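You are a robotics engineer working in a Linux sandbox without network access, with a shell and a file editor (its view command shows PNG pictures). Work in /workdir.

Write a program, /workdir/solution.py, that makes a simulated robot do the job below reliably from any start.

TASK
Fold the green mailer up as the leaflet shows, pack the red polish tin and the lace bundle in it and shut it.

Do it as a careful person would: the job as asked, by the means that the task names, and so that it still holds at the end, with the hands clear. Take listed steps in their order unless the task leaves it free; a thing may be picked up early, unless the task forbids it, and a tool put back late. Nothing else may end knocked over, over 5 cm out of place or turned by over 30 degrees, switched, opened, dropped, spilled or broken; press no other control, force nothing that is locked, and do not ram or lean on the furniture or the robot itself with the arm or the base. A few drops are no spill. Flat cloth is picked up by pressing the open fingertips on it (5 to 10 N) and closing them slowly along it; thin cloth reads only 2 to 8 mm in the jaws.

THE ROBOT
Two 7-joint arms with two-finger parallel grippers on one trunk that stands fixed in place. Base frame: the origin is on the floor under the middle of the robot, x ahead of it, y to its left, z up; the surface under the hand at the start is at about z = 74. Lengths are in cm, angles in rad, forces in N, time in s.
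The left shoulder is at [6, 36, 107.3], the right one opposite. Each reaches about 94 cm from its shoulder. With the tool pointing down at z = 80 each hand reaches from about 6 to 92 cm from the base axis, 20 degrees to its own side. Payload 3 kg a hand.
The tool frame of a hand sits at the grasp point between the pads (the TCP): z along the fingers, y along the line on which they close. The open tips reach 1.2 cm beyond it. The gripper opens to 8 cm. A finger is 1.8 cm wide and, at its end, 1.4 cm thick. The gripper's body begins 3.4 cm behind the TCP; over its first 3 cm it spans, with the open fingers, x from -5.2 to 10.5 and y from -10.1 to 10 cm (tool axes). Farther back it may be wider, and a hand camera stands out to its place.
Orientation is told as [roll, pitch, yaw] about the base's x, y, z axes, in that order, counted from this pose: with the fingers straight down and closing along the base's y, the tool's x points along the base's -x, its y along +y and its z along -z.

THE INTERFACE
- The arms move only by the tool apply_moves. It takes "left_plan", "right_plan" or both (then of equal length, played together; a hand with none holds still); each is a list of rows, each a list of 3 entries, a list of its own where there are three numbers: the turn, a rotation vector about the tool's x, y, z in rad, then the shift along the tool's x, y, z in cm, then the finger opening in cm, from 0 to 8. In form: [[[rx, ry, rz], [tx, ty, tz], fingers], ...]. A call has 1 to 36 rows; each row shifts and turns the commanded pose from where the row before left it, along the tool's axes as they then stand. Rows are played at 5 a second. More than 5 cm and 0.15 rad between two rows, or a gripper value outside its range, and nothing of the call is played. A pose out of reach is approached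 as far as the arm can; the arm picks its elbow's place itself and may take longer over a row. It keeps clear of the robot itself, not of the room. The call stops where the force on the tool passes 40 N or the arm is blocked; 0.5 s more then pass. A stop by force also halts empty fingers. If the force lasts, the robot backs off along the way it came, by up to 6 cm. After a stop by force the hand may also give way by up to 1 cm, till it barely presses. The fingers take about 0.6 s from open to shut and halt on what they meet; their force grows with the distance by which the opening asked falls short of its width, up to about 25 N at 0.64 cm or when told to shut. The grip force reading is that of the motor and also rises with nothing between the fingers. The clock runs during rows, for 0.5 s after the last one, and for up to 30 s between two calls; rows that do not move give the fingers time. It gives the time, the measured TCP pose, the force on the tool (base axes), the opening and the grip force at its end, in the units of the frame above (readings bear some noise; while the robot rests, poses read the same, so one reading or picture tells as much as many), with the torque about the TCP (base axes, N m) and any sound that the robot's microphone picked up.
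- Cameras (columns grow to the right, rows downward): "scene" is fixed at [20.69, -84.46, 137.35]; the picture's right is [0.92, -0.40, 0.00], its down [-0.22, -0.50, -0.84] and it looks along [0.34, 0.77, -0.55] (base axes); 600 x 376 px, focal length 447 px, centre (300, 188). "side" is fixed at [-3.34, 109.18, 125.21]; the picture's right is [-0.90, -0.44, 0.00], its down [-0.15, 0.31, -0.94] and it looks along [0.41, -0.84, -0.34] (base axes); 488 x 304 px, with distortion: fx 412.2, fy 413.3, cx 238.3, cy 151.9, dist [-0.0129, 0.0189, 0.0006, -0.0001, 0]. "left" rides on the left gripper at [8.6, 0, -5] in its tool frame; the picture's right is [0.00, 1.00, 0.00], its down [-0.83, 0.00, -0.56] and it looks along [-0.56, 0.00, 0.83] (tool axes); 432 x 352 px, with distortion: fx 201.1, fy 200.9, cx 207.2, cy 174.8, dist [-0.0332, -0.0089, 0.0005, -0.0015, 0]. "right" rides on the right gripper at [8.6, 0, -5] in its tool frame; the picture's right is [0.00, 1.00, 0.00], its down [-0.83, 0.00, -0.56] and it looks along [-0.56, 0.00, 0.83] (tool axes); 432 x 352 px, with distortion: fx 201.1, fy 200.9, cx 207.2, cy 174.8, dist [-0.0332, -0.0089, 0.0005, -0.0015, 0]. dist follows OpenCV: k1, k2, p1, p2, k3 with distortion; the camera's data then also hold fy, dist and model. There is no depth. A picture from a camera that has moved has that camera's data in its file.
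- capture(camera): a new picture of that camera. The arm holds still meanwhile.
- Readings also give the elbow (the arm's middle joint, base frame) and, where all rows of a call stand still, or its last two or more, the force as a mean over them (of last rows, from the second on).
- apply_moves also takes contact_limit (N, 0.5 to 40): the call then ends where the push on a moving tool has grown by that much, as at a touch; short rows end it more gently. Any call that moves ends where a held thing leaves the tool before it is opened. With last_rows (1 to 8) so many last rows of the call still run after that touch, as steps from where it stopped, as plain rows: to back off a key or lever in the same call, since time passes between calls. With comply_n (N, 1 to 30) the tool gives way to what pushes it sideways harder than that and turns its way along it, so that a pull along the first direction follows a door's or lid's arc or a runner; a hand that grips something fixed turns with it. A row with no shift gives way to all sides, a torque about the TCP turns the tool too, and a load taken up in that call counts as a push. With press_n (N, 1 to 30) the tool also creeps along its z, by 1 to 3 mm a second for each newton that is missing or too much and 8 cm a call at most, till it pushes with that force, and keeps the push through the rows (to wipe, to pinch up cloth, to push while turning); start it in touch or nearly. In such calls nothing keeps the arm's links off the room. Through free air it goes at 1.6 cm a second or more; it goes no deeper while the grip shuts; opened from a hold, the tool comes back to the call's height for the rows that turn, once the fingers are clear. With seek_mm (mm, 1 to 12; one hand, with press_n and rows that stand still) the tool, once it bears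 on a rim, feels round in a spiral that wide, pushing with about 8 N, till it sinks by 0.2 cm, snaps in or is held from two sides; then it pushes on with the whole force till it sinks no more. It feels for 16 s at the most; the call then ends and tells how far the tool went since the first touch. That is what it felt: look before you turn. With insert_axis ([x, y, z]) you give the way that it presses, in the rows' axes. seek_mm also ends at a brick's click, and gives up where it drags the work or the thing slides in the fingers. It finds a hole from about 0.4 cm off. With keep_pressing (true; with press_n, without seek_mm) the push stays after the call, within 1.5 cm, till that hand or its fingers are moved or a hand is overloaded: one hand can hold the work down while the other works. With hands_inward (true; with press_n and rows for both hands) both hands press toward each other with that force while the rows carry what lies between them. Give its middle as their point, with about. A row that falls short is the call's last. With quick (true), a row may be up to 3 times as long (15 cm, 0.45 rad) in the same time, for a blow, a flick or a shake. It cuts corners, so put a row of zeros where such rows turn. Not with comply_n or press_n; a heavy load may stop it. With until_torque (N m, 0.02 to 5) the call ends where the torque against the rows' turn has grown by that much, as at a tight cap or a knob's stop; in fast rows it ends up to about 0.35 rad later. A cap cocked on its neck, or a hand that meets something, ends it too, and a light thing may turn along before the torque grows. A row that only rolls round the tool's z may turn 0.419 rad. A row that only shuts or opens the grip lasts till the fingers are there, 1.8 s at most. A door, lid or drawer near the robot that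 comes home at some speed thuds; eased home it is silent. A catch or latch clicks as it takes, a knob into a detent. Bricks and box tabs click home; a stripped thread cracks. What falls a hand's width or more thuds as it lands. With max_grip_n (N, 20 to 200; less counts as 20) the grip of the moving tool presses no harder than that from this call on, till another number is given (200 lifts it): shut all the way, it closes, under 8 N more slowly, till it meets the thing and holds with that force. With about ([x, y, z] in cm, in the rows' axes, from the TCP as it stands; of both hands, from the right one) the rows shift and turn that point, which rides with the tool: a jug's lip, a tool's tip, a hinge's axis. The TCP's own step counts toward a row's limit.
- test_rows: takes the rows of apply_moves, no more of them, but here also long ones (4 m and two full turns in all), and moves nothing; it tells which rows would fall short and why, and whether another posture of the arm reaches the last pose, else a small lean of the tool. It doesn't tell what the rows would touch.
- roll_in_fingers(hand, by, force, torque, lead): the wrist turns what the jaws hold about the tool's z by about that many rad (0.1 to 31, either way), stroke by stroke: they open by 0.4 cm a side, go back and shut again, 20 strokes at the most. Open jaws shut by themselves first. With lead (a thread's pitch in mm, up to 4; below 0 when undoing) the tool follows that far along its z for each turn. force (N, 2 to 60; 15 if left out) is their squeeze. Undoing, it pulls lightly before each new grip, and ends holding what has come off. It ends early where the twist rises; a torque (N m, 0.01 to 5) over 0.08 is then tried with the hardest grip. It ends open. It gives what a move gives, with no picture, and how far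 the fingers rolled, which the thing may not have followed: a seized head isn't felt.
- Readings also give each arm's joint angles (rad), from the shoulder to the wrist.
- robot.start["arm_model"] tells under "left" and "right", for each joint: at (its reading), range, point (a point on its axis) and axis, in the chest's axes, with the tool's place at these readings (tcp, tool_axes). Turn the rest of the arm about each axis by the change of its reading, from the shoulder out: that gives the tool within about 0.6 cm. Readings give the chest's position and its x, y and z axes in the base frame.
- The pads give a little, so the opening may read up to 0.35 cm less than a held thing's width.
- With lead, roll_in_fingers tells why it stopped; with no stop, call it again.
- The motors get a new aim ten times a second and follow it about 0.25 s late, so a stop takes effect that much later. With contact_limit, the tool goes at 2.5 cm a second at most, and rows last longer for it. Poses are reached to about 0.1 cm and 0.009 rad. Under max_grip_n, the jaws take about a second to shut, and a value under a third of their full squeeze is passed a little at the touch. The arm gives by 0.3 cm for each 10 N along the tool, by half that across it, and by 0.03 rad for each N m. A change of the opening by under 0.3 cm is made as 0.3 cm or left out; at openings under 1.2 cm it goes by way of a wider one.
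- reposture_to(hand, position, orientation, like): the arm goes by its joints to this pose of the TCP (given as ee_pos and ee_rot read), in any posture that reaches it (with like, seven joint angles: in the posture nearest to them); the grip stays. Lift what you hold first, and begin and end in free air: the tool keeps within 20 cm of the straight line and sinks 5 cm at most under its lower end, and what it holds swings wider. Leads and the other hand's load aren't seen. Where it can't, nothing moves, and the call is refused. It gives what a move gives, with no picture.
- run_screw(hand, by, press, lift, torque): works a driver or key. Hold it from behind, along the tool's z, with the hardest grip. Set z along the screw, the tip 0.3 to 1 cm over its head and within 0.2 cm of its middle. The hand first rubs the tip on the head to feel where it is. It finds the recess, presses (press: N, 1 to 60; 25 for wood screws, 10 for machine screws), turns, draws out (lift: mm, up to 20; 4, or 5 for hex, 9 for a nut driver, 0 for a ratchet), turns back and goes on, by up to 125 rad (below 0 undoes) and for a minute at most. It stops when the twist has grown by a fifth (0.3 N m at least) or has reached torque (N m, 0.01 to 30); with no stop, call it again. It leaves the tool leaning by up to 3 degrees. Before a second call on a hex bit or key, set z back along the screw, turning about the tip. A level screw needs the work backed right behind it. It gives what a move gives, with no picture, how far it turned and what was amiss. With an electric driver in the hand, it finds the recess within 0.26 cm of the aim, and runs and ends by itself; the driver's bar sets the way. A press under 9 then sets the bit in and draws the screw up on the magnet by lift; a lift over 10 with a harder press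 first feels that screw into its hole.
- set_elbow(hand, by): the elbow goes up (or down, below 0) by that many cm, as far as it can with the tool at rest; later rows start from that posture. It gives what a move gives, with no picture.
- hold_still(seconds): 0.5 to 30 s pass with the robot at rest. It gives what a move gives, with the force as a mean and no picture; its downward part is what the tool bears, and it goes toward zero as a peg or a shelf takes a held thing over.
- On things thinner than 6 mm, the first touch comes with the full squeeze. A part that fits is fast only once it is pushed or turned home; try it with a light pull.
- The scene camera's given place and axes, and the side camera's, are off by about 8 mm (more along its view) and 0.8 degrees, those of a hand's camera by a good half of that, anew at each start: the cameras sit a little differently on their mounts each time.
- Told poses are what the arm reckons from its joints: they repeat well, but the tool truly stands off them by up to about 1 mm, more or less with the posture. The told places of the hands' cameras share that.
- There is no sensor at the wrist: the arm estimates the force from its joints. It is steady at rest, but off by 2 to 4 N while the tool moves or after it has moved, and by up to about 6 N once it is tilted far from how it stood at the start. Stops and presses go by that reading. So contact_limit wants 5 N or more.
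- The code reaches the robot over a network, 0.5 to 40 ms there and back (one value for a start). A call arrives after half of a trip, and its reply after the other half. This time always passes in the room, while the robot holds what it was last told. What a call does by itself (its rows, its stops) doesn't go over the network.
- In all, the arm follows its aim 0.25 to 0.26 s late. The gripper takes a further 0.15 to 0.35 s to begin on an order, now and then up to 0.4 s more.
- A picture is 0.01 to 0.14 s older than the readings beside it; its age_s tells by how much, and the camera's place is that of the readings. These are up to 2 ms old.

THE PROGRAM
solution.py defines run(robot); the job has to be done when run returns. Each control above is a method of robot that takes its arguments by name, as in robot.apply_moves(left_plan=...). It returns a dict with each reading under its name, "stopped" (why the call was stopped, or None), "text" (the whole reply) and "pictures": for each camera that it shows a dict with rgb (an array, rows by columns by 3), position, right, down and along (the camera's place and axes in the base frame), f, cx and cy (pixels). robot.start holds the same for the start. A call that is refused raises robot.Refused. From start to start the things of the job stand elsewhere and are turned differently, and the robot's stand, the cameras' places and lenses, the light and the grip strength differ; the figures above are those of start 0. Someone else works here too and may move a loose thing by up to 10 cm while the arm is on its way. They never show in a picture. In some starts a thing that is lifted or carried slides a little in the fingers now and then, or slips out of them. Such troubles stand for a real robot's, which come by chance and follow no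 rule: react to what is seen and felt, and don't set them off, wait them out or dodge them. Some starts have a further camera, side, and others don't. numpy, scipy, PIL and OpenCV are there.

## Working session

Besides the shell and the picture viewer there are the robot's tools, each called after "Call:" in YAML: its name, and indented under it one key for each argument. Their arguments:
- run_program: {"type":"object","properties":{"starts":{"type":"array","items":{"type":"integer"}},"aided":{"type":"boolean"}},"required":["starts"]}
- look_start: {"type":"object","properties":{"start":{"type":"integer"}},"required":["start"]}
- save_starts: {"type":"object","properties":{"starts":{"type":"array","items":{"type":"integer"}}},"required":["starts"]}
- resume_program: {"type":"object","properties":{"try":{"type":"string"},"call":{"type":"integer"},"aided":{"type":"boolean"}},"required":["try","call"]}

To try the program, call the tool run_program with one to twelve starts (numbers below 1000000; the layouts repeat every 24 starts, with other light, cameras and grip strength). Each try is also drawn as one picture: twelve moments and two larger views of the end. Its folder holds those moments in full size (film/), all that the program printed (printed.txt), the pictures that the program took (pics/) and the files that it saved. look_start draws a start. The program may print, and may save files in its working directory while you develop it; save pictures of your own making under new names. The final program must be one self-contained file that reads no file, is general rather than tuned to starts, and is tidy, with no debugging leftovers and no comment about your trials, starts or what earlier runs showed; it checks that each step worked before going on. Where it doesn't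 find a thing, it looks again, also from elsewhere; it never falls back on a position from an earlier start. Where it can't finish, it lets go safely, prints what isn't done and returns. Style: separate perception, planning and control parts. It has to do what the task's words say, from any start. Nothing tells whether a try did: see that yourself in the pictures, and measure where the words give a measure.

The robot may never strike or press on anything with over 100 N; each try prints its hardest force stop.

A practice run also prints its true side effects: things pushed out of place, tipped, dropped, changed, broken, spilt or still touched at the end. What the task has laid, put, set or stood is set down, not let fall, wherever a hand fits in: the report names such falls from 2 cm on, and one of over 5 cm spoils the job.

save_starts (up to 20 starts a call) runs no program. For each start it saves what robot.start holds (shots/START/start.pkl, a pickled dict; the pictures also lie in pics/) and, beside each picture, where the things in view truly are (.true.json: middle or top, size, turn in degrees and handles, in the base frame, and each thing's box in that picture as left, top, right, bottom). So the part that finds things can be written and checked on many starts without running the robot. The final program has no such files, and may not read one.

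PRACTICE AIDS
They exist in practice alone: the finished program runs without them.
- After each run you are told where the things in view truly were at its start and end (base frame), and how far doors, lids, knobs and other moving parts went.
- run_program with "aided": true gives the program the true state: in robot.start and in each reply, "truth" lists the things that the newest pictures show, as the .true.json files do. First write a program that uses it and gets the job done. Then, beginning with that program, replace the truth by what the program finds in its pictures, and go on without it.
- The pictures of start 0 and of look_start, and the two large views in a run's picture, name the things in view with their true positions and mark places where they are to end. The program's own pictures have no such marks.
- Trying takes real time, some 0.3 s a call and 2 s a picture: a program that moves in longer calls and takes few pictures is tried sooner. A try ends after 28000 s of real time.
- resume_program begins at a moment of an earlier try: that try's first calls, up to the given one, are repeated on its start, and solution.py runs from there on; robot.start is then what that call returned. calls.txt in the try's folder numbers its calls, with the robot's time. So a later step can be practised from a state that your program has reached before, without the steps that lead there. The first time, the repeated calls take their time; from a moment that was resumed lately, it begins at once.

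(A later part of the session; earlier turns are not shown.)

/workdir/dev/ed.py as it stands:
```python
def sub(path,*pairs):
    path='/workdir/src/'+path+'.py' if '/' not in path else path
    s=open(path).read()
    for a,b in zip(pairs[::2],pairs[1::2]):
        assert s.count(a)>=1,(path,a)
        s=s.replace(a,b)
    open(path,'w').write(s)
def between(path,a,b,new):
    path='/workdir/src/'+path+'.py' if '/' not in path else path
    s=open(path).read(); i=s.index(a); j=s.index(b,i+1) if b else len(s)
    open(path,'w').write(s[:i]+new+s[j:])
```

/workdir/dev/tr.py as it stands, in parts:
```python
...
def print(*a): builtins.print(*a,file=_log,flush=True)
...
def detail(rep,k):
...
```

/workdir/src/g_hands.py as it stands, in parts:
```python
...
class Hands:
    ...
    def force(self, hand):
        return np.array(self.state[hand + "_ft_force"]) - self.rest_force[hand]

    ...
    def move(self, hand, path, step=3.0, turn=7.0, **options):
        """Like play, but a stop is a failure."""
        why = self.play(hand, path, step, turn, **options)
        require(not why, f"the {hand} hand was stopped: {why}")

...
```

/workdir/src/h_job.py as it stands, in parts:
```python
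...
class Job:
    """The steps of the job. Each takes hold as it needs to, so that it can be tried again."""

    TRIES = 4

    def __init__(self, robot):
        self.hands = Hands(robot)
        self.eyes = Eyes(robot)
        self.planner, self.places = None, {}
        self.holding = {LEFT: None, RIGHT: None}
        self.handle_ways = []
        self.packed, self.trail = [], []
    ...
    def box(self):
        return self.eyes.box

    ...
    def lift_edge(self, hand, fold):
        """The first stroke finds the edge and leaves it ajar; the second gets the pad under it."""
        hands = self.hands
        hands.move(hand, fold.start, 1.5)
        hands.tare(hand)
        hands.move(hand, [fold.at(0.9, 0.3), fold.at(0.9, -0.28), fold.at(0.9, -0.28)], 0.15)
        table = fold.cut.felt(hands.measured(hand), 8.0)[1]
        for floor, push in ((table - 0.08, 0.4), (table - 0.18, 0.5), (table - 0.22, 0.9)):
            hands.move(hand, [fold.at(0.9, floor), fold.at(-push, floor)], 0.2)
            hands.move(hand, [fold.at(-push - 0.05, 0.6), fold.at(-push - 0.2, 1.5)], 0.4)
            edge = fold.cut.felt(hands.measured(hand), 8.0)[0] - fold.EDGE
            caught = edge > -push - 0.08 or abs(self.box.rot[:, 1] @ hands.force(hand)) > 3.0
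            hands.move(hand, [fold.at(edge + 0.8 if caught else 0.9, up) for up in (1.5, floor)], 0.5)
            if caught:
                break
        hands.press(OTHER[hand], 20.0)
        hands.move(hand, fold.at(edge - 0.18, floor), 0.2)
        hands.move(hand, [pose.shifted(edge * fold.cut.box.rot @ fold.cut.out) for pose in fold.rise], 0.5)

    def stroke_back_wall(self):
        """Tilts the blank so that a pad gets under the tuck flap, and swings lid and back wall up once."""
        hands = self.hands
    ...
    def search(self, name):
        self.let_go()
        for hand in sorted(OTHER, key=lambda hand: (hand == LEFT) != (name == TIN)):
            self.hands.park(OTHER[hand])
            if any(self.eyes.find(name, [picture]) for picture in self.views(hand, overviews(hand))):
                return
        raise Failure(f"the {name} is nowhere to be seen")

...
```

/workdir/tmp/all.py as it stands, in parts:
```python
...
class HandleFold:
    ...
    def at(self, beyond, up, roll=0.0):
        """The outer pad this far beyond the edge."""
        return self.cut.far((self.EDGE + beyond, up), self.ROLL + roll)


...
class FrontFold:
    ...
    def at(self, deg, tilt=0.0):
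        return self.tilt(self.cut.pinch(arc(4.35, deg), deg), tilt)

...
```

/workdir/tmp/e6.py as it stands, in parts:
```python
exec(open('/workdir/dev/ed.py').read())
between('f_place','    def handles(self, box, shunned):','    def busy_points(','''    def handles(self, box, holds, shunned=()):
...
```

```bash
cd /workdir && awk '$1>=128 && $1<=262' runs/102_start125/detail.txt | grep -v "fly:\|park:\|rise:\|reposture" | cut -c1-200
```

```text
128 press:1395/take_handle L(0.0,18.4,4.6)F[0 0 1]/2.05 R*(0.2,-3.5,1.7)F[-1 -3  8]/5.59  box0.2,-0.3,0  
129 pinch:1382/take_handle L*(0.0,19.0,4.4)F[-2 -4  0]/0.29 R(0.2,-3.4,1.7)F[0 0 7]/5.59 liw=24 lwt=20 low=9 box0.2,0.2,0  
130 take_handle:1663/hold_handle L(0.1,19.1,4.4)F[ 0 -2  1]/0.29 R*(0.1,-4.7,6.3)F[0 1 0]/5.59  box0.2,0.3,0  
131 release:1578/take_handle L(0.1,19.1,4.4)F[ 0 -2  1]/0.29 R*(0.1,-5.9,10.7)F[1 1 0]/6.29  box0.2,0.3,1  
135 drag:1607/hold_handle L*(-8.5,27.1,4.3)F[-2 -3  2]/0.29 liw=26 box4.4,13.5,43  
137 release:1578/let_go L*(-0.2,21.7,8.0)F[-2  0 -2]/5.98 liw=11 lwt=8 low=4 box0.1,-0.8,0  
148 take_handle:1641/hold_handle R*(0.0,-20.0,14.3)F[-1 -1  2]/8.01  box0.2,0.1,0  
149 take_handle:1643/hold_handle L*(-0.0,3.3,4.2)F[-1 -1  2]/5.59 R(0.0,-19.9,14.3)F[-1  0  2]/8.01  box0.2,0.1,0  
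152 bear_on:1595/take_handle L*(-0.0,3.3,2.5)F[-4  0  1]/5.59 R(-0.2,-19.8,14.3)F[-1  0  2]/8.01  box0.1,0.2,-0  
153 bear_on:1597/take_handle L*(-0.0,3.3,1.8)F[ 1  0 -1]/5.59 R(-0.2,-19.8,14.3)F[-1  0  2]/8.01  box0.1,0.2,-0  
154 press:1395/bear_on L*(-0.0,3.3,1.7)F[ 0  3 11]/5.56 R(-0.2,-19.8,14.3)F[-1  0  2]/8.01  box0.1,0.2,-0  
155 press:1395/bear_on L*(-0.0,3.3,1.7)F[ 0  4 13]/5.56 R(-0.2,-19.8,14.4)F[-1  0  2]/8.01  box0.1,0.2,-0  
158 lift_edge:1669/take_handle L(-0.0,3.3,1.7)F[ 0  4 13]/5.56 R*(-0.2,-20.0,2.4)F[ 0 -2  1]/8.01  box0.1,0.2,-0  
159 lift_edge:1671/take_handle L(-0.0,3.3,1.7)F[ 0  4 13]/5.56 R*(-0.0,-20.1,1.4)F[-2  0  6]/8.01  box0.1,0.2,-0  
160 lift_edge:1674/take_handle L(-0.0,3.3,1.7)F[ 0  4 13]/5.56 R*(-0.1,-18.8,1.4)F[-1 -3  2]/8.01  box0.1,0.2,-0  
161 lift_edge:1675/take_handle L(-0.0,3.3,1.7)F[ 1  5 13]/5.56 R*(-0.0,-18.7,2.8)F[-1 -5  0]/8.01 riw=3 rwt=3 row=3 box0.1,0.2,-0  
162 lift_edge:1678/take_handle L(-0.0,3.3,1.7)F[ 1  4 13]/5.56 R*(-0.1,-19.7,1.5)F[0 0 2]/7.98 riw=1 rwt=1 row=0 box0.1,0.2,-0  
163 press:1395/lift_edge L*(-0.0,3.3,1.7)F[ 0  6 18]/5.56 R(-0.1,-19.7,1.5)F[1 1 2]/7.98  box0.1,0.2,-0  
164 lift_edge:1682/take_handle L(-0.0,3.3,1.7)F[ 0  6 18]/5.56 R*(-0.1,-18.9,1.4)F[ 0 -3  4]/8.01  box0.1,0.2,-0  
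165 lift_edge:1683/take_handle L(-0.0,3.3,1.7)F[ 0  7 18]/5.56 R*(-0.0,-18.1,6.4)F[0 2 0]/8.01  box0.1,0.2,-0  
166 take_handle:1658/hold_handle L(-0.0,3.3,1.7)F[ 0  6 18]/5.56 R*(-0.0,-18.8,4.5)F[0 2 0]/2.00  box0.1,0.2,-0  
167 press:1395/take_handle L*(-0.0,3.3,1.7)F[1 4 9]/5.56 R(-0.0,-18.8,4.4)F[0 2 0]/2.00  box0.1,0.2,-0  
168 pinch:1382/take_handle L(-0.0,3.3,1.7)F[1 4 9]/5.56 R*(-0.1,-19.5,4.3)F[0 2 0]/0.00  box0.1,0.2,-0  
169 release:1578/let_go L(-0.0,3.3,1.7)F[1 4 8]/5.56 R*(-0.1,-22.2,7.9)F[ 2  3 -2]/2.99  box0.1,0.2,-0  
172 release:1578/let_go L*(-0.0,4.5,5.6)F[ 1 -2 -3]/6.29  box0.1,0.2,-0  
185 take_handle:1641/hold_handle R*(-0.0,-19.9,14.4)F[0 2 0]/8.01  box0.0,0.1,0  
186 take_handle:1643/hold_handle L*(0.1,3.3,4.2)F[ 2  0 -1]/5.59 R(0.0,-19.9,14.4)F[0 1 0]/8.01  box0.0,0.1,0  
189 bear_on:1595/take_handle L*(0.0,3.2,2.5)F[0 2 0]/5.59 R(-0.1,-19.8,14.4)F[-1  1  1]/8.01  box0.1,0.2,-0  
190 bear_on:1597/take_handle L*(0.0,3.2,1.7)F[ 3 -1 -1]/5.59 R(-0.1,-19.8,14.4)F[-1  1  1]/8.01  box0.1,0.2,-0  
191 press:1395/bear_on L*(0.1,3.2,1.7)F[ 0  4 12]/5.59 R(-0.1,-19.8,14.4)F[-1  1  1]/8.01  box0.1,0.2,-0  
194 lift_edge:1669/take_handle L(0.1,3.2,1.7)F[ 2  1 12]/5.59 R*(-0.1,-20.0,2.4)F[0 1 0]/8.01  box0.1,0.2,-0  
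195 lift_edge:1671/take_handle L(0.1,3.2,1.7)F[ 2  0 12]/5.59 R*(-0.1,-20.1,1.4)F[-1 -2  8]/8.01  box0.1,0.2,-0  
196 lift_edge:1674/take_handle L(0.1,3.2,1.7)F[ 2  0 12]/5.59 R*(-0.0,-18.8,1.5)F[ 0 -3  0]/8.01  box0.1,0.2,-0  
197 lift_edge:1675/take_handle L(0.1,3.2,1.7)F[ 1  1 13]/5.59 R*(-0.0,-18.7,2.9)F[ 2 -4 -1]/8.01 riw=4 rwt=4 row=4 box0.1,0.2,-0  
198 lift_edge:1678/take_handle L(0.1,3.2,1.7)F[ 2  1 13]/5.59 R*(-0.1,-19.8,1.4)F[ 1 -1  4]/8.01 riw=1 rwt=1 row=-0 box0.1,0.2,-0  
199 press:1395/lift_edge L*(0.0,3.2,1.7)F[ 1  2 18]/5.59 R(-0.1,-19.8,1.4)F[1 0 4]/8.01  box0.1,0.2,-0  
200 lift_edge:1682/take_handle L(0.0,3.2,1.7)F[ 1  2 18]/5.59 R*(-0.1,-18.9,1.4)F[ 0 -4  2]/8.01  box0.1,0.2,-0  
201 lift_edge:1683/take_handle L(0.0,3.2,1.7)F[ 1  2 18]/5.59 R*(-0.1,-18.1,6.2)F[ 0  1 -1]/8.01  box0.1,0.2,-0  
202 take_handle:1658/hold_handle L(0.1,3.2,1.7)F[ 1  3 18]/5.59 R*(-0.1,-18.9,4.5)F[ 2  1 -2]/2.00  box0.1,0.2,-0  
203 press:1395/take_handle L*(0.1,3.2,1.7)F[2 0 8]/5.59 R(-0.0,-18.9,4.5)F[ 2  1 -2]/2.00  box0.1,0.2,-0  
204 pinch:1382/take_handle L(0.1,3.2,1.7)F[2 0 8]/5.59 R*(-0.0,-19.5,4.2)F[ 2  2 -1]/0.00  box0.1,0.2,-0  
205 release:1578/let_go L(0.0,3.2,1.7)F[2 0 8]/5.59 R*(-0.1,-22.2,7.9)F[ 3  2 -2]/2.99  box0.1,0.2,-0  
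208 release:1578/let_go L*(0.0,4.4,5.7)F[-1  1 -2]/6.29  box0.1,0.2,-0  
223 take_handle:1641/hold_handle R*(-0.1,-19.6,14.2)F[0 0 2]/7.98  box0.1,0.0,0  
224 take_handle:1643/hold_handle L*(-0.1,3.1,4.4)F[ 1 -2  0]/5.59 R(-0.1,-19.7,14.2)F[ 0 -1  0]/7.98  box0.1,0.0,0  
227 bear_on:1595/take_handle L*(-0.1,3.2,2.7)F[ 2 -2 -1]/5.59 R(-0.2,-19.3,14.2)F[ 0 -1  0]/7.98  box0.1,0.4,-0  
228 bear_on:1597/take_handle L*(-0.1,3.1,2.0)F[-1  0  2]/5.59 R(-0.2,-19.3,14.2)F[ 0 -1  0]/7.98  box0.1,0.4,-0  
229 press:1395/bear_on L*(-0.0,3.1,1.7)F[-1  1  5]/5.59 R(-0.2,-19.3,14.2)F[ 0 -1  0]/7.98  box0.1,0.4,-0  
230 press:1395/bear_on L*(-0.0,3.1,1.7)F[-2  3 13]/5.59 R(-0.3,-19.3,14.2)F[ 0 -1  0]/7.98  box0.1,0.4,-0  
233 lift_edge:1669/take_handle L(-0.1,3.1,1.7)F[-2  3 13]/5.59 R*(-0.2,-19.7,2.3)F[0 0 0]/7.98  box0.1,0.4,-0  
234 lift_edge:1671/take_handle L(-0.1,3.1,1.7)F[-1  3 13]/5.59 R*(-0.2,-19.7,1.4)F[-4  0 11]/7.98  box0.1,0.4,-0  
235 lift_edge:1674/take_handle L(-0.1,3.1,1.7)F[-1  3 13]/5.59 R*(-0.2,-18.6,1.4)F[-2 -6  5]/8.01  box0.1,0.4,-0  
236 lift_edge:1675/take_handle L(-0.1,3.1,1.7)F[-2  3 14]/5.59 R*(-0.2,-18.5,2.7)F[ 0 -6  0]/8.01 riw=4 rwt=4 row=2 box0.1,0.4,-0  
237 lift_edge:1678/take_handle L(-0.1,3.1,1.7)F[-1  3 13]/5.59 R*(-0.2,-19.1,1.5)F[-2  2  5]/7.98 riw=1 rwt=1 row=0 box0.1,0.4,-0  
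238 press:1395/lift_edge L*(-0.1,3.1,1.7)F[-2  4 18]/5.59 R(-0.2,-19.1,1.5)F[-2  2  5]/7.98  box0.1,0.4,-0  
239 lift_edge:1682/take_handle L(-0.1,3.1,1.7)F[-2  5 19]/5.59 R*(-0.2,-18.5,1.4)F[-1 -8  4]/8.01  box0.1,0.4,-0  
240 lift_edge:1683/take_handle L(-0.1,3.1,1.7)F[-2  6 19]/5.59 R*(-0.2,-17.7,6.2)F[ 2 -4  0]/8.01 riw=18 rwt=20 box0.1,0.4,-0  
241 take_handle:1658/hold_handle L(-0.0,3.1,1.7)F[-2  4 18]/5.59 R*(-0.2,-18.5,4.4)F[1 2 0]/1.98 riw=10 rwt=12 row=14 box0.1,0.4,-0  
242 press:1395/take_handle L*(-0.0,3.1,1.7)F[-1  2  9]/5.59 R(-0.2,-18.5,4.4)F[1 2 0]/2.00  box0.1,0.4,-0  
243 pinch:1382/take_handle L(-0.1,3.1,1.7)F[-1 -1  9]/5.54 R*(-0.2,-18.9,4.2)F[1 5 0]/0.29 riw=26 rwt=22 row=7 box0.1,0.0,-0  
244 take_handle:1663/hold_handle L*(-0.0,4.5,6.2)F[-1 -1 -1]/5.59 R(-0.2,-19.1,4.2)F[1 3 1]/0.29  box0.2,-0.2,-1  
245 release:1578/take_handle L*(-0.1,5.7,10.5)F[0 1 0]/6.29 R(-0.2,-19.1,4.2)F[1 3 1]/0.29  box0.2,-0.2,-0  
249 drag:1607/hold_handle R*(-1.1,-15.4,4.2)F[2 1 2]/0.29  box-5.5,3.0,14  
251 release:1578/let_go R*(-0.1,-21.7,7.9)F[ 2  2 -1]/5.95 riw=12 rwt=9 row=2 box0.4,1.0,-1  
```

```bash
cd /workdir && cat > tmp/lifts2.py <<'E'
import re,glob,sys,numpy as np
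rows=[]
for pat in sys.argv[1:]:
  for d in sorted(glob.glob('/workdir/runs/%s*'%pat)):
    L=open(d+'/detail.txt').read().split('\n'); i=0
    while i<len(L):
        if 'lift_edge' in L[i]:
            j=i
            while 'lift_edge' in L[j]: j+=1
            blk=L[i:j]; k=j
            while 'pinch' not in L[k] and 'release' not in L[k]: k+=1
            h=re.search(r'([LR])\*',blk[0]).group(1)
            def st(l):
                m=re.search(h+r'\*?\(([-\d.]+),([-\d.]+),([-\d.]+)\)F\[\s*(-?\d+)\s+(-?\d+)\s+(-?\d+)\]/([\d.]+)',l); return [float(x) for x in m.groups()]
            own=[l for l in blk if h+'*' in l]; s=np.sign(st(own[0])[1])
            pr=[n for n,l in enumerate(blk) if 'press' in l]
            a=[st(l) for l in own]
            ok='pinch' in L[k] and st(L[k])[6]>0.15
            stop=any('force on the tool' in l for l in blk)
            if len(a)<7: i=j; continue
            first=a[-4] if not stop else a[3]; second=a[-2] if not stop else a[5]
            rows.append((ok,stop,d[-12:],blk[0].split()[0],len(a),s*a[2][4],s*first[4],abs(first[1]),s*second[4],second[5],abs(second[1]),s*a[-1][4]))
            i=j
        else: i+=1
rows.sort(key=lambda r:(r[8]))
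for r in rows: print('OK ' if r[0] else 'BAD','stop' if r[1] else '    ',*r[2:5],'push1 %.0f top1 %.0f y %.1f | push2 %.0f fz %.0f y %.1f | end %.0f'%r[5:])
print(len(rows),sum(r[0] for r in rows))
E
python3 tmp/lifts2.py 091 092 093 099 102
```

```text
OK       093_start105 95 7 push1 5 top1 5 y 18.6 | push2 2 fz -2 y 18.7 | end 2
OK       093_start107 97 10 push1 3 top1 4 y 18.5 | push2 3 fz 1 y 18.6 | end 2
OK       099_start113 209 7 push1 5 top1 5 y 18.7 | push2 3 fz 1 y 18.8 | end 2
OK       099_start119 117 7 push1 4 top1 4 y 18.6 | push2 3 fz 2 y 18.7 | end 5
BAD      102_start125 158 7 push1 3 top1 5 y 18.7 | push2 3 fz 4 y 18.9 | end -2
OK       /092_start92 118 7 push1 9 top1 8 y 18.7 | push2 4 fz 0 y 18.8 | end 6
BAD      102_start125 194 7 push1 3 top1 4 y 18.7 | push2 4 fz 2 y 18.9 | end -1
OK       /091_start77 152 7 push1 5 top1 3 y 18.5 | push2 5 fz 0 y 18.7 | end 3
OK       /091_start84 160 7 push1 6 top1 5 y 18.7 | push2 5 fz -1 y 18.8 | end 5
OK       /092_start87 159 7 push1 6 top1 7 y 18.6 | push2 5 fz 0 y 18.8 | end 1
OK       099_start111 158 7 push1 5 top1 1 y 18.5 | push2 5 fz 4 y 18.7 | end 4
OK       099_start116 172 7 push1 5 top1 6 y 18.6 | push2 5 fz -1 y 18.7 | end 3
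OK       102_start127 98 7 push1 11 top1 9 y 18.7 | push2 5 fz -1 y 18.9 | end 5
OK       102_start131 99 7 push1 5 top1 5 y 18.5 | push2 5 fz 0 y 18.6 | end 6
OK       /091_start43 92 7 push1 7 top1 5 y 18.6 | push2 6 fz 0 y 18.7 | end 2
OK       /092_start91 90 7 push1 7 top1 5 y 18.6 | push2 6 fz 0 y 18.7 | end 6
OK       099_start110 123 7 push1 5 top1 4 y 18.5 | push2 6 fz 3 y 18.6 | end 2
OK       /091_start76 101 7 push1 8 top1 6 y 18.6 | push2 7 fz 4 y 18.7 | end 2
OK       /091_start84 114 7 push1 5 top1 8 y 18.5 | push2 7 fz 0 y 18.5 | end 2
OK       /092_start87 119 7 push1 10 top1 7 y 18.5 | push2 7 fz 3 y 18.6 | end 2
OK       /092_start95 112 7 push1 10 top1 9 y 18.6 | push2 7 fz 2 y 18.7 | end 2
OK       093_start108 160 7 push1 6 top1 7 y 18.5 | push2 7 fz 1 y 18.7 | end 3
OK       099_start115 133 7 push1 8 top1 8 y 18.6 | push2 7 fz 0 y 18.8 | end 4
OK       102_start132 121 7 push1 6 top1 7 y 18.6 | push2 7 fz -1 y 18.7 | end 6
OK       /091_start77 113 7 push1 7 top1 9 y 18.6 | push2 8 fz 1 y 18.7 | end 5
OK       /092_start86 115 7 push1 6 top1 7 y 18.5 | push2 8 fz 2 y 18.6 | end 3
OK       /092_start89 164 7 push1 6 top1 6 y 18.5 | push2 8 fz -1 y 18.6 | end 3
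OK       /092_start93 93 7 push1 10 top1 7 y 18.6 | push2 8 fz -1 y 18.7 | end 3
OK       093_start100 97 7 push1 10 top1 9 y 18.6 | push2 8 fz 1 y 18.6 | end 6
OK       099_start112 120 7 push1 10 top1 10 y 18.5 | push2 8 fz 1 y 18.6 | end 6
OK       099_start113 125 7 push1 9 top1 5 y 18.5 | push2 8 fz 2 y 18.6 | end 3
OK       102_start125 233 7 push1 6 top1 6 y 18.5 | push2 8 fz 4 y 18.5 | end 4
OK       /091_start78 132 7 push1 8 top1 6 y 18.6 | push2 9 fz 1 y 18.7 | end 3
OK       /091_start80 116 7 push1 10 top1 10 y 18.6 | push2 9 fz 3 y 18.8 | end 1
OK       /091_start82 115 7 push1 8 top1 8 y 18.6 | push2 9 fz 0 y 18.7 | end 4
BAD stop 099_start115 95 8 push1 9 top1 9 y 18.6 | push2 9 fz 1 y 18.7 | end -1
OK       099_start118 95 7 push1 9 top1 11 y 18.7 | push2 9 fz 1 y 18.8 | end 2
OK       099_start121 98 7 push1 12 top1 7 y 18.5 | push2 9 fz 6 y 18.6 | end 3
OK       102_start130 119 7 push1 9 top1 7 y 18.5 | push2 9 fz 0 y 18.6 | end 5
OK       102_start133 119 7 push1 9 top1 8 y 18.5 | push2 9 fz 0 y 18.6 | end 4
OK       /092_start88 114 7 push1 5 top1 7 y 18.4 | push2 10 fz 0 y 18.5 | end 3
OK       /092_start90 115 7 push1 11 top1 8 y 18.5 | push2 10 fz 3 y 18.6 | end 4
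OK       093_start101 152 7 push1 10 top1 7 y 18.7 | push2 10 fz -1 y 18.8 | end 4
OK       093_start102 125 7 push1 11 top1 7 y 18.5 | push2 10 fz -1 y 18.7 | end 5
OK       093_start108 114 7 push1 6 top1 6 y 18.5 | push2 10 fz 0 y 18.6 | end 4
OK       093_start109 152 7 push1 8 top1 8 y 18.6 | push2 10 fz 1 y 18.8 | end 4
OK       /093_start99 93 7 push1 10 top1 6 y 18.4 | push2 10 fz 1 y 18.5 | end 3
OK       099_start117 96 10 push1 6 top1 6 y 18.5 | push2 10 fz 0 y 18.7 | end 5
OK       099_start120 118 7 push1 8 top1 7 y 18.4 | push2 10 fz -1 y 18.6 | end 3
OK       102_start122 124 7 push1 9 top1 10 y 18.5 | push2 10 fz 0 y 18.7 | end 3
OK       102_start124 104 7 push1 8 top1 6 y 18.5 | push2 10 fz 0 y 18.6 | end 5
OK       102_start126 129 7 push1 9 top1 8 y 18.5 | push2 10 fz 2 y 18.6 | end 4
OK       /091_start24 113 10 push1 9 top1 7 y 18.4 | push2 11 fz 1 y 18.6 | end 3
BAD      /091_start79 95 7 push1 8 top1 6 y 18.4 | push2 11 fz -2 y 18.6 | end 4
OK       /091_start85 152 7 push1 12 top1 8 y 18.5 | push2 11 fz 0 y 18.6 | end 3
OK       /092_start92 177 7 push1 10 top1 10 y 18.7 | push2 11 fz -1 y 18.8 | end 3
OK       /092_start96 114 7 push1 11 top1 8 y 18.6 | push2 11 fz 2 y 18.7 | end 2
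OK       /092_start97 117 7 push1 8 top1 5 y 18.4 | push2 11 fz 3 y 18.5 | end 2
OK       099_start111 120 7 push1 8 top1 3 y 18.3 | push2 11 fz 3 y 18.3 | end 4
OK       /091_start75 95 7 push1 11 top1 9 y 18.5 | push2 12 fz 3 y 18.6 | end 2
OK       /092_start89 117 7 push1 11 top1 8 y 18.4 | push2 12 fz 6 y 18.5 | end 5
BAD      /092_start94 92 7 push1 10 top1 10 y 18.5 | push2 12 fz 0 y 18.7 | end 9
OK       093_start103 95 7 push1 8 top1 4 y 18.3 | push2 12 fz 1 y 18.4 | end 4
BAD stop 093_start109 113 8 push1 10 top1 6 y 18.4 | push2 12 fz 2 y 18.6 | end -1
OK       /093_start98 115 7 push1 9 top1 10 y 18.5 | push2 12 fz 1 y 18.6 | end 7
OK       099_start116 130 7 push1 12 top1 8 y 18.4 | push2 12 fz 5 y 18.5 | end 6
OK       102_start125 119 7 push1 10 top1 10 y 18.5 | push2 12 fz 0 y 18.7 | end 1
OK       102_start129 95 7 push1 12 top1 8 y 18.3 | push2 12 fz 2 y 18.4 | end 4
OK  stop 102_start132 166 8 push1 9 top1 7 y 18.4 | push2 12 fz 0 y 18.6 | end 4
OK       093_start101 113 7 push1 12 top1 12 y 18.6 | push2 13 fz 0 y 18.8 | end 4
OK       102_start123 97 7 push1 13 top1 11 y 18.5 | push2 13 fz 2 y 18.7 | end 3
OK  stop 102_start128 121 8 push1 14 top1 11 y 18.5 | push2 13 fz 3 y 18.7 | end 5
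BAD stop /091_start85 113 8 push1 11 top1 7 y 18.3 | push2 14 fz 2 y 18.5 | end 1
OK       093_start104 116 7 push1 10 top1 8 y 18.4 | push2 14 fz 2 y 18.6 | end 4
OK       093_start106 114 7 push1 10 top1 9 y 18.3 | push2 14 fz -1 y 18.4 | end 3
OK       /091_start74 118 7 push1 11 top1 9 y 18.5 | push2 15 fz -1 y 18.7 | end 1
OK       099_start114 120 7 push1 13 top1 9 y 18.4 | push2 18 fz 2 y 18.6 | end 3
77 70
```

```bash
cd /workdir && python3 - <<'E'
exec(open('dev/ed.py').read())
sub('h_job','''        hands.move(hand, fold.at(edge - 0.18, floor), 0.2)
''','''        hands.move(hand, fold.at(edge - 0.18, floor), 0.2)
        if abs(self.box.rot[:, 1] @ hands.force(hand)) < 4.5:       # too light for the pad to grip
            edge -= 0.12
            hands.move(hand, fold.at(edge - 0.18, floor), 0.2)
''','TRIES = 4','TRIES = 5')
E
for s in 111 112 113; do echo "--- $s"; sed -n '/fold the right ears/,/pack the lace/p' runs/099_start$s/log.txt | cut -c1-190; done; sed -n '/def fold_ears/,/def look_at_side/p' src/h_job.py
```

```text
--- 111
== 399 fold the right ears in t646 peak39
  406 see -0.08,-0.14,0.1 w0.00 rfe-5 | low=90 lbe=90 | (53.1,7.8,2) 
  416 see -0.01,-0.29,0.6 w0.00 rfe-6 |  | (52.9,8.2,7)  L[ 1 -4 -2]/0.29
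  443 see 0.01,-0.31,0.3 w0.00  | rfe=83 | (52.9,8.2,7)  L[-2 -3 -1]/0.29
== 443 lock the right wall t732 peak11
  446 see -0.14,-0.32,0.3 w0.00  | rbe=81 | (52.9,8.2,7)  L[-3 -3  0]/0.29
  446 see -0.14,-0.33,0.3 w0.00  |  | (52.9,8.2,7)  L[-3 -3  0]/0.29
   ~ 469 heard: click, click
  479 see 0.39,0.41,3.4 w0.33 rfe-7 | rfe=90 riw=90 | (53.1,7.0,7) tilt17 L[-1 -8 12]/0.29
Trying to lock the right wall: the mailer does not look as it should.
== 483 lock the right wall t808 peak31
  488 see -0.00,-0.03,0.4 w0.03  | rwt=89 | (53.2,7.5,10) 
  498 see -0.07,-0.31,0.5 w0.00 rfe-6 |  | (52.9,8.1,8)  L[-1 -3 -2]/0.29
   ! 528 stopped in row 2 (right hand): the held thing left the tool; the commanded pose is now the measured one
   ! 557 stopped in row 2 (right hand): the held thing left the tool; the commanded pose is now the measured one
  616 see -0.07,-0.31,0.1 w0.00  |  | (52.9,7.9,8)  L[ 0 -1 -2]/0.29
== 616 pack the lace bundle t983 peak31
--- 112
== 316 fold the right ears in t537 peak33
  323 see -0.11,0.04,0.4 w0.01  | low=90 lbe=90 | (53.2,7.7,2) 
  333 see -0.05,0.23,-0.2 w0.00  |  | (50.0,26.0,-3)  L[ 1  4 -2]/0.28
  358 see 0.00,0.05,-0.2 w0.00  | rfe=84 | (49.9,26.0,-3)  L[1 4 0]/0.28
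== 358 lock the right wall t628 peak4
  361 see -0.02,0.12,-0.4 w0.00  | rbe=82 | (49.9,26.0,-3)  L[ 2  5 -1]/0.28
  361 see -0.02,0.13,-0.4 w0.00  |  | (49.9,26.0,-3)  L[ 2  5 -1]/0.28
   ! 378 stopped in row 2 (right hand): the held thing left the tool; the commanded pose is now the measured one
   ! 407 stopped in row 2 (right hand): the held thing left the tool; the commanded pose is now the measured one
  483 see 0.00,0.09,0.6 w0.02 riw+17 | riw=72 | (50.1,26.0,-2)  L[-1  3  0]/0.28
  483 see -0.08,0.14,0.3 w0.00  |  | (50.1,26.0,-2)  L[-1  3  0]/0.28
Trying to lock the right wall: it did not hold.
== 483 lock the right wall t803 peak33
  486 see -0.09,0.10,0.3 w0.00  |  | (50.1,26.0,-2)  L[-1  3 -1]/0.28
  486 see -0.06,0.09,0.4 w0.00  |  | (50.1,26.0,-2)  L[-1  3 -1]/0.28
   ! 495 stopped in row 2 (right hand): the held thing left the tool; the commanded pose is now the measured one
   ! 497 stopped in row 2 (right hand): the held thing left the tool; the commanded pose is now the measured one
   ! 498 stopped in row 1 (right hand): the held thing left the tool; the commanded pose is now the measured one
   ~ 504 heard: click, click
  517 see -0.09,0.14,0.3 w0.00 rfe-6 | rfe=90 riw=90 | (50.1,26.1,-3)  L[ 0  4 -3]/0.28
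== 517 pack the lace bundle t859 peak35
--- 113
== 410 fold the right ears in t709 peak31
  417 see 0.22,0.07,0.2 w0.00  | low=90 lbe=90 | (53.2,7.9,2) 
  427 see 0.11,0.09,0.5 w0.00  |  | (52.9,8.0,7)  L[1 1 0]/0.29
  454 see 0.14,0.13,0.5 w0.00  | rfe=82 | (52.9,7.9,7)  L[ 1  2 -2]/0.29
== 454 lock the right wall t796 peak13
  457 see 0.09,0.12,0.3 w0.00  | rbe=84 | (52.9,7.9,7)  L[ 0  2 -1]/0.29
  457 see 0.09,0.12,0.3 w0.00  |  | (52.9,7.9,7)  L[ 0  2 -1]/0.29
   ! 464 stopped in row 5 (right hand): the force on the tool passed its limit at 41 N (the readings are from after the
Trying to lock the right wall: the right hand was stopped: stopped in row 5 (right hand): the force on the tool passed its limit at 41 N (the readings are from after the stop); the commanded
== 470 lock the right wall t824 peak28
  475 see 0.12,0.05,0.4 w0.05  |  | (53.0,9.1,8) 
  483 see -0.05,0.18,-0.2 w0.00  |  | (53.2,9.3,9)  L[1 3 2]/0.29
  483 see -0.01,0.16,0.0 w0.00  |  | (53.2,9.3,9)  L[1 3 2]/0.29
   ! 502 stopped in row 2 (right hand): the held thing left the tool; the commanded pose is now the measured one
   ~ 536 heard: click, click
  546 see 0.07,0.13,0.4 w0.00 rfe-7 | rfe=90 riw=90 | (53.1,9.4,8)  L[2 2 0]/0.29
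== 546 pack the lace bundle t941 peak31
    def fold_ears(self, side):
        hand = HAND_ON[side]
        self.hold_front(OTHER[hand], side)
        self.look(hand, FRONT_EAR[side], pose=ear_view(self.box, side))
        if self.angle(BACK_EAR[side]) < 40:
            self.sweep(hand, *back_ear_hook(self.box, side, self.angle(BACK_EAR[side])))
            self.eyes.expect({BACK_EAR[side]: 55})
        self.sweep(hand, *ear_sweep(self.box, side, False))
        self.sweep(hand, *ear_sweep(self.box, side, True))
        self.eyes.expect({FRONT_EAR[side]: 82, BACK_EAR[side]: 80})
        self.look(hand, BACK, FRONT_EAR[side], BACK_EAR[side], pose=ear_view(self.box, side))

    def sweep(self, hand, way_in, way_out):
        self.hands.fly(hand, way_in)
        self.hands.move(hand, way_in[0])
        self.hands.move(hand, way_in[1], 1.5)
        self.hands.move(hand, way_in[2:], 0.8)
        self.hands.move(hand, way_out, 1.2)

    def right_back_wall(self, hand):
        """The side walls lock only with the back wall upright, and pass the lid only if it doesn't lean forward."""
        for harder in (0.0, 1.5, 3.0):
            lid, nudge = self.angle(BACK) + 0.5 * self.angle(TOP), lid_nudge(self.box, SIDE_OF[hand])
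            astride = nudge(panel_faces(self.eyes.angles)[FLAP][..., 0].mean() + 4.0)
            if lid > 92.0 or self.angle(BACK) < 86.5 - harder:
                goal = nudge(15.2 + harder if lid > 92.0 else 5.0 - harder)
                self.hands.fly(hand, [astride, goal])
                self.hands.move(hand, [astride, goal, nudge(10.0)], 1.0)
                self.eyes.expect({BACK: 88})
                self.look(hand, BACK)

    def look_at_side(self, hand):
```

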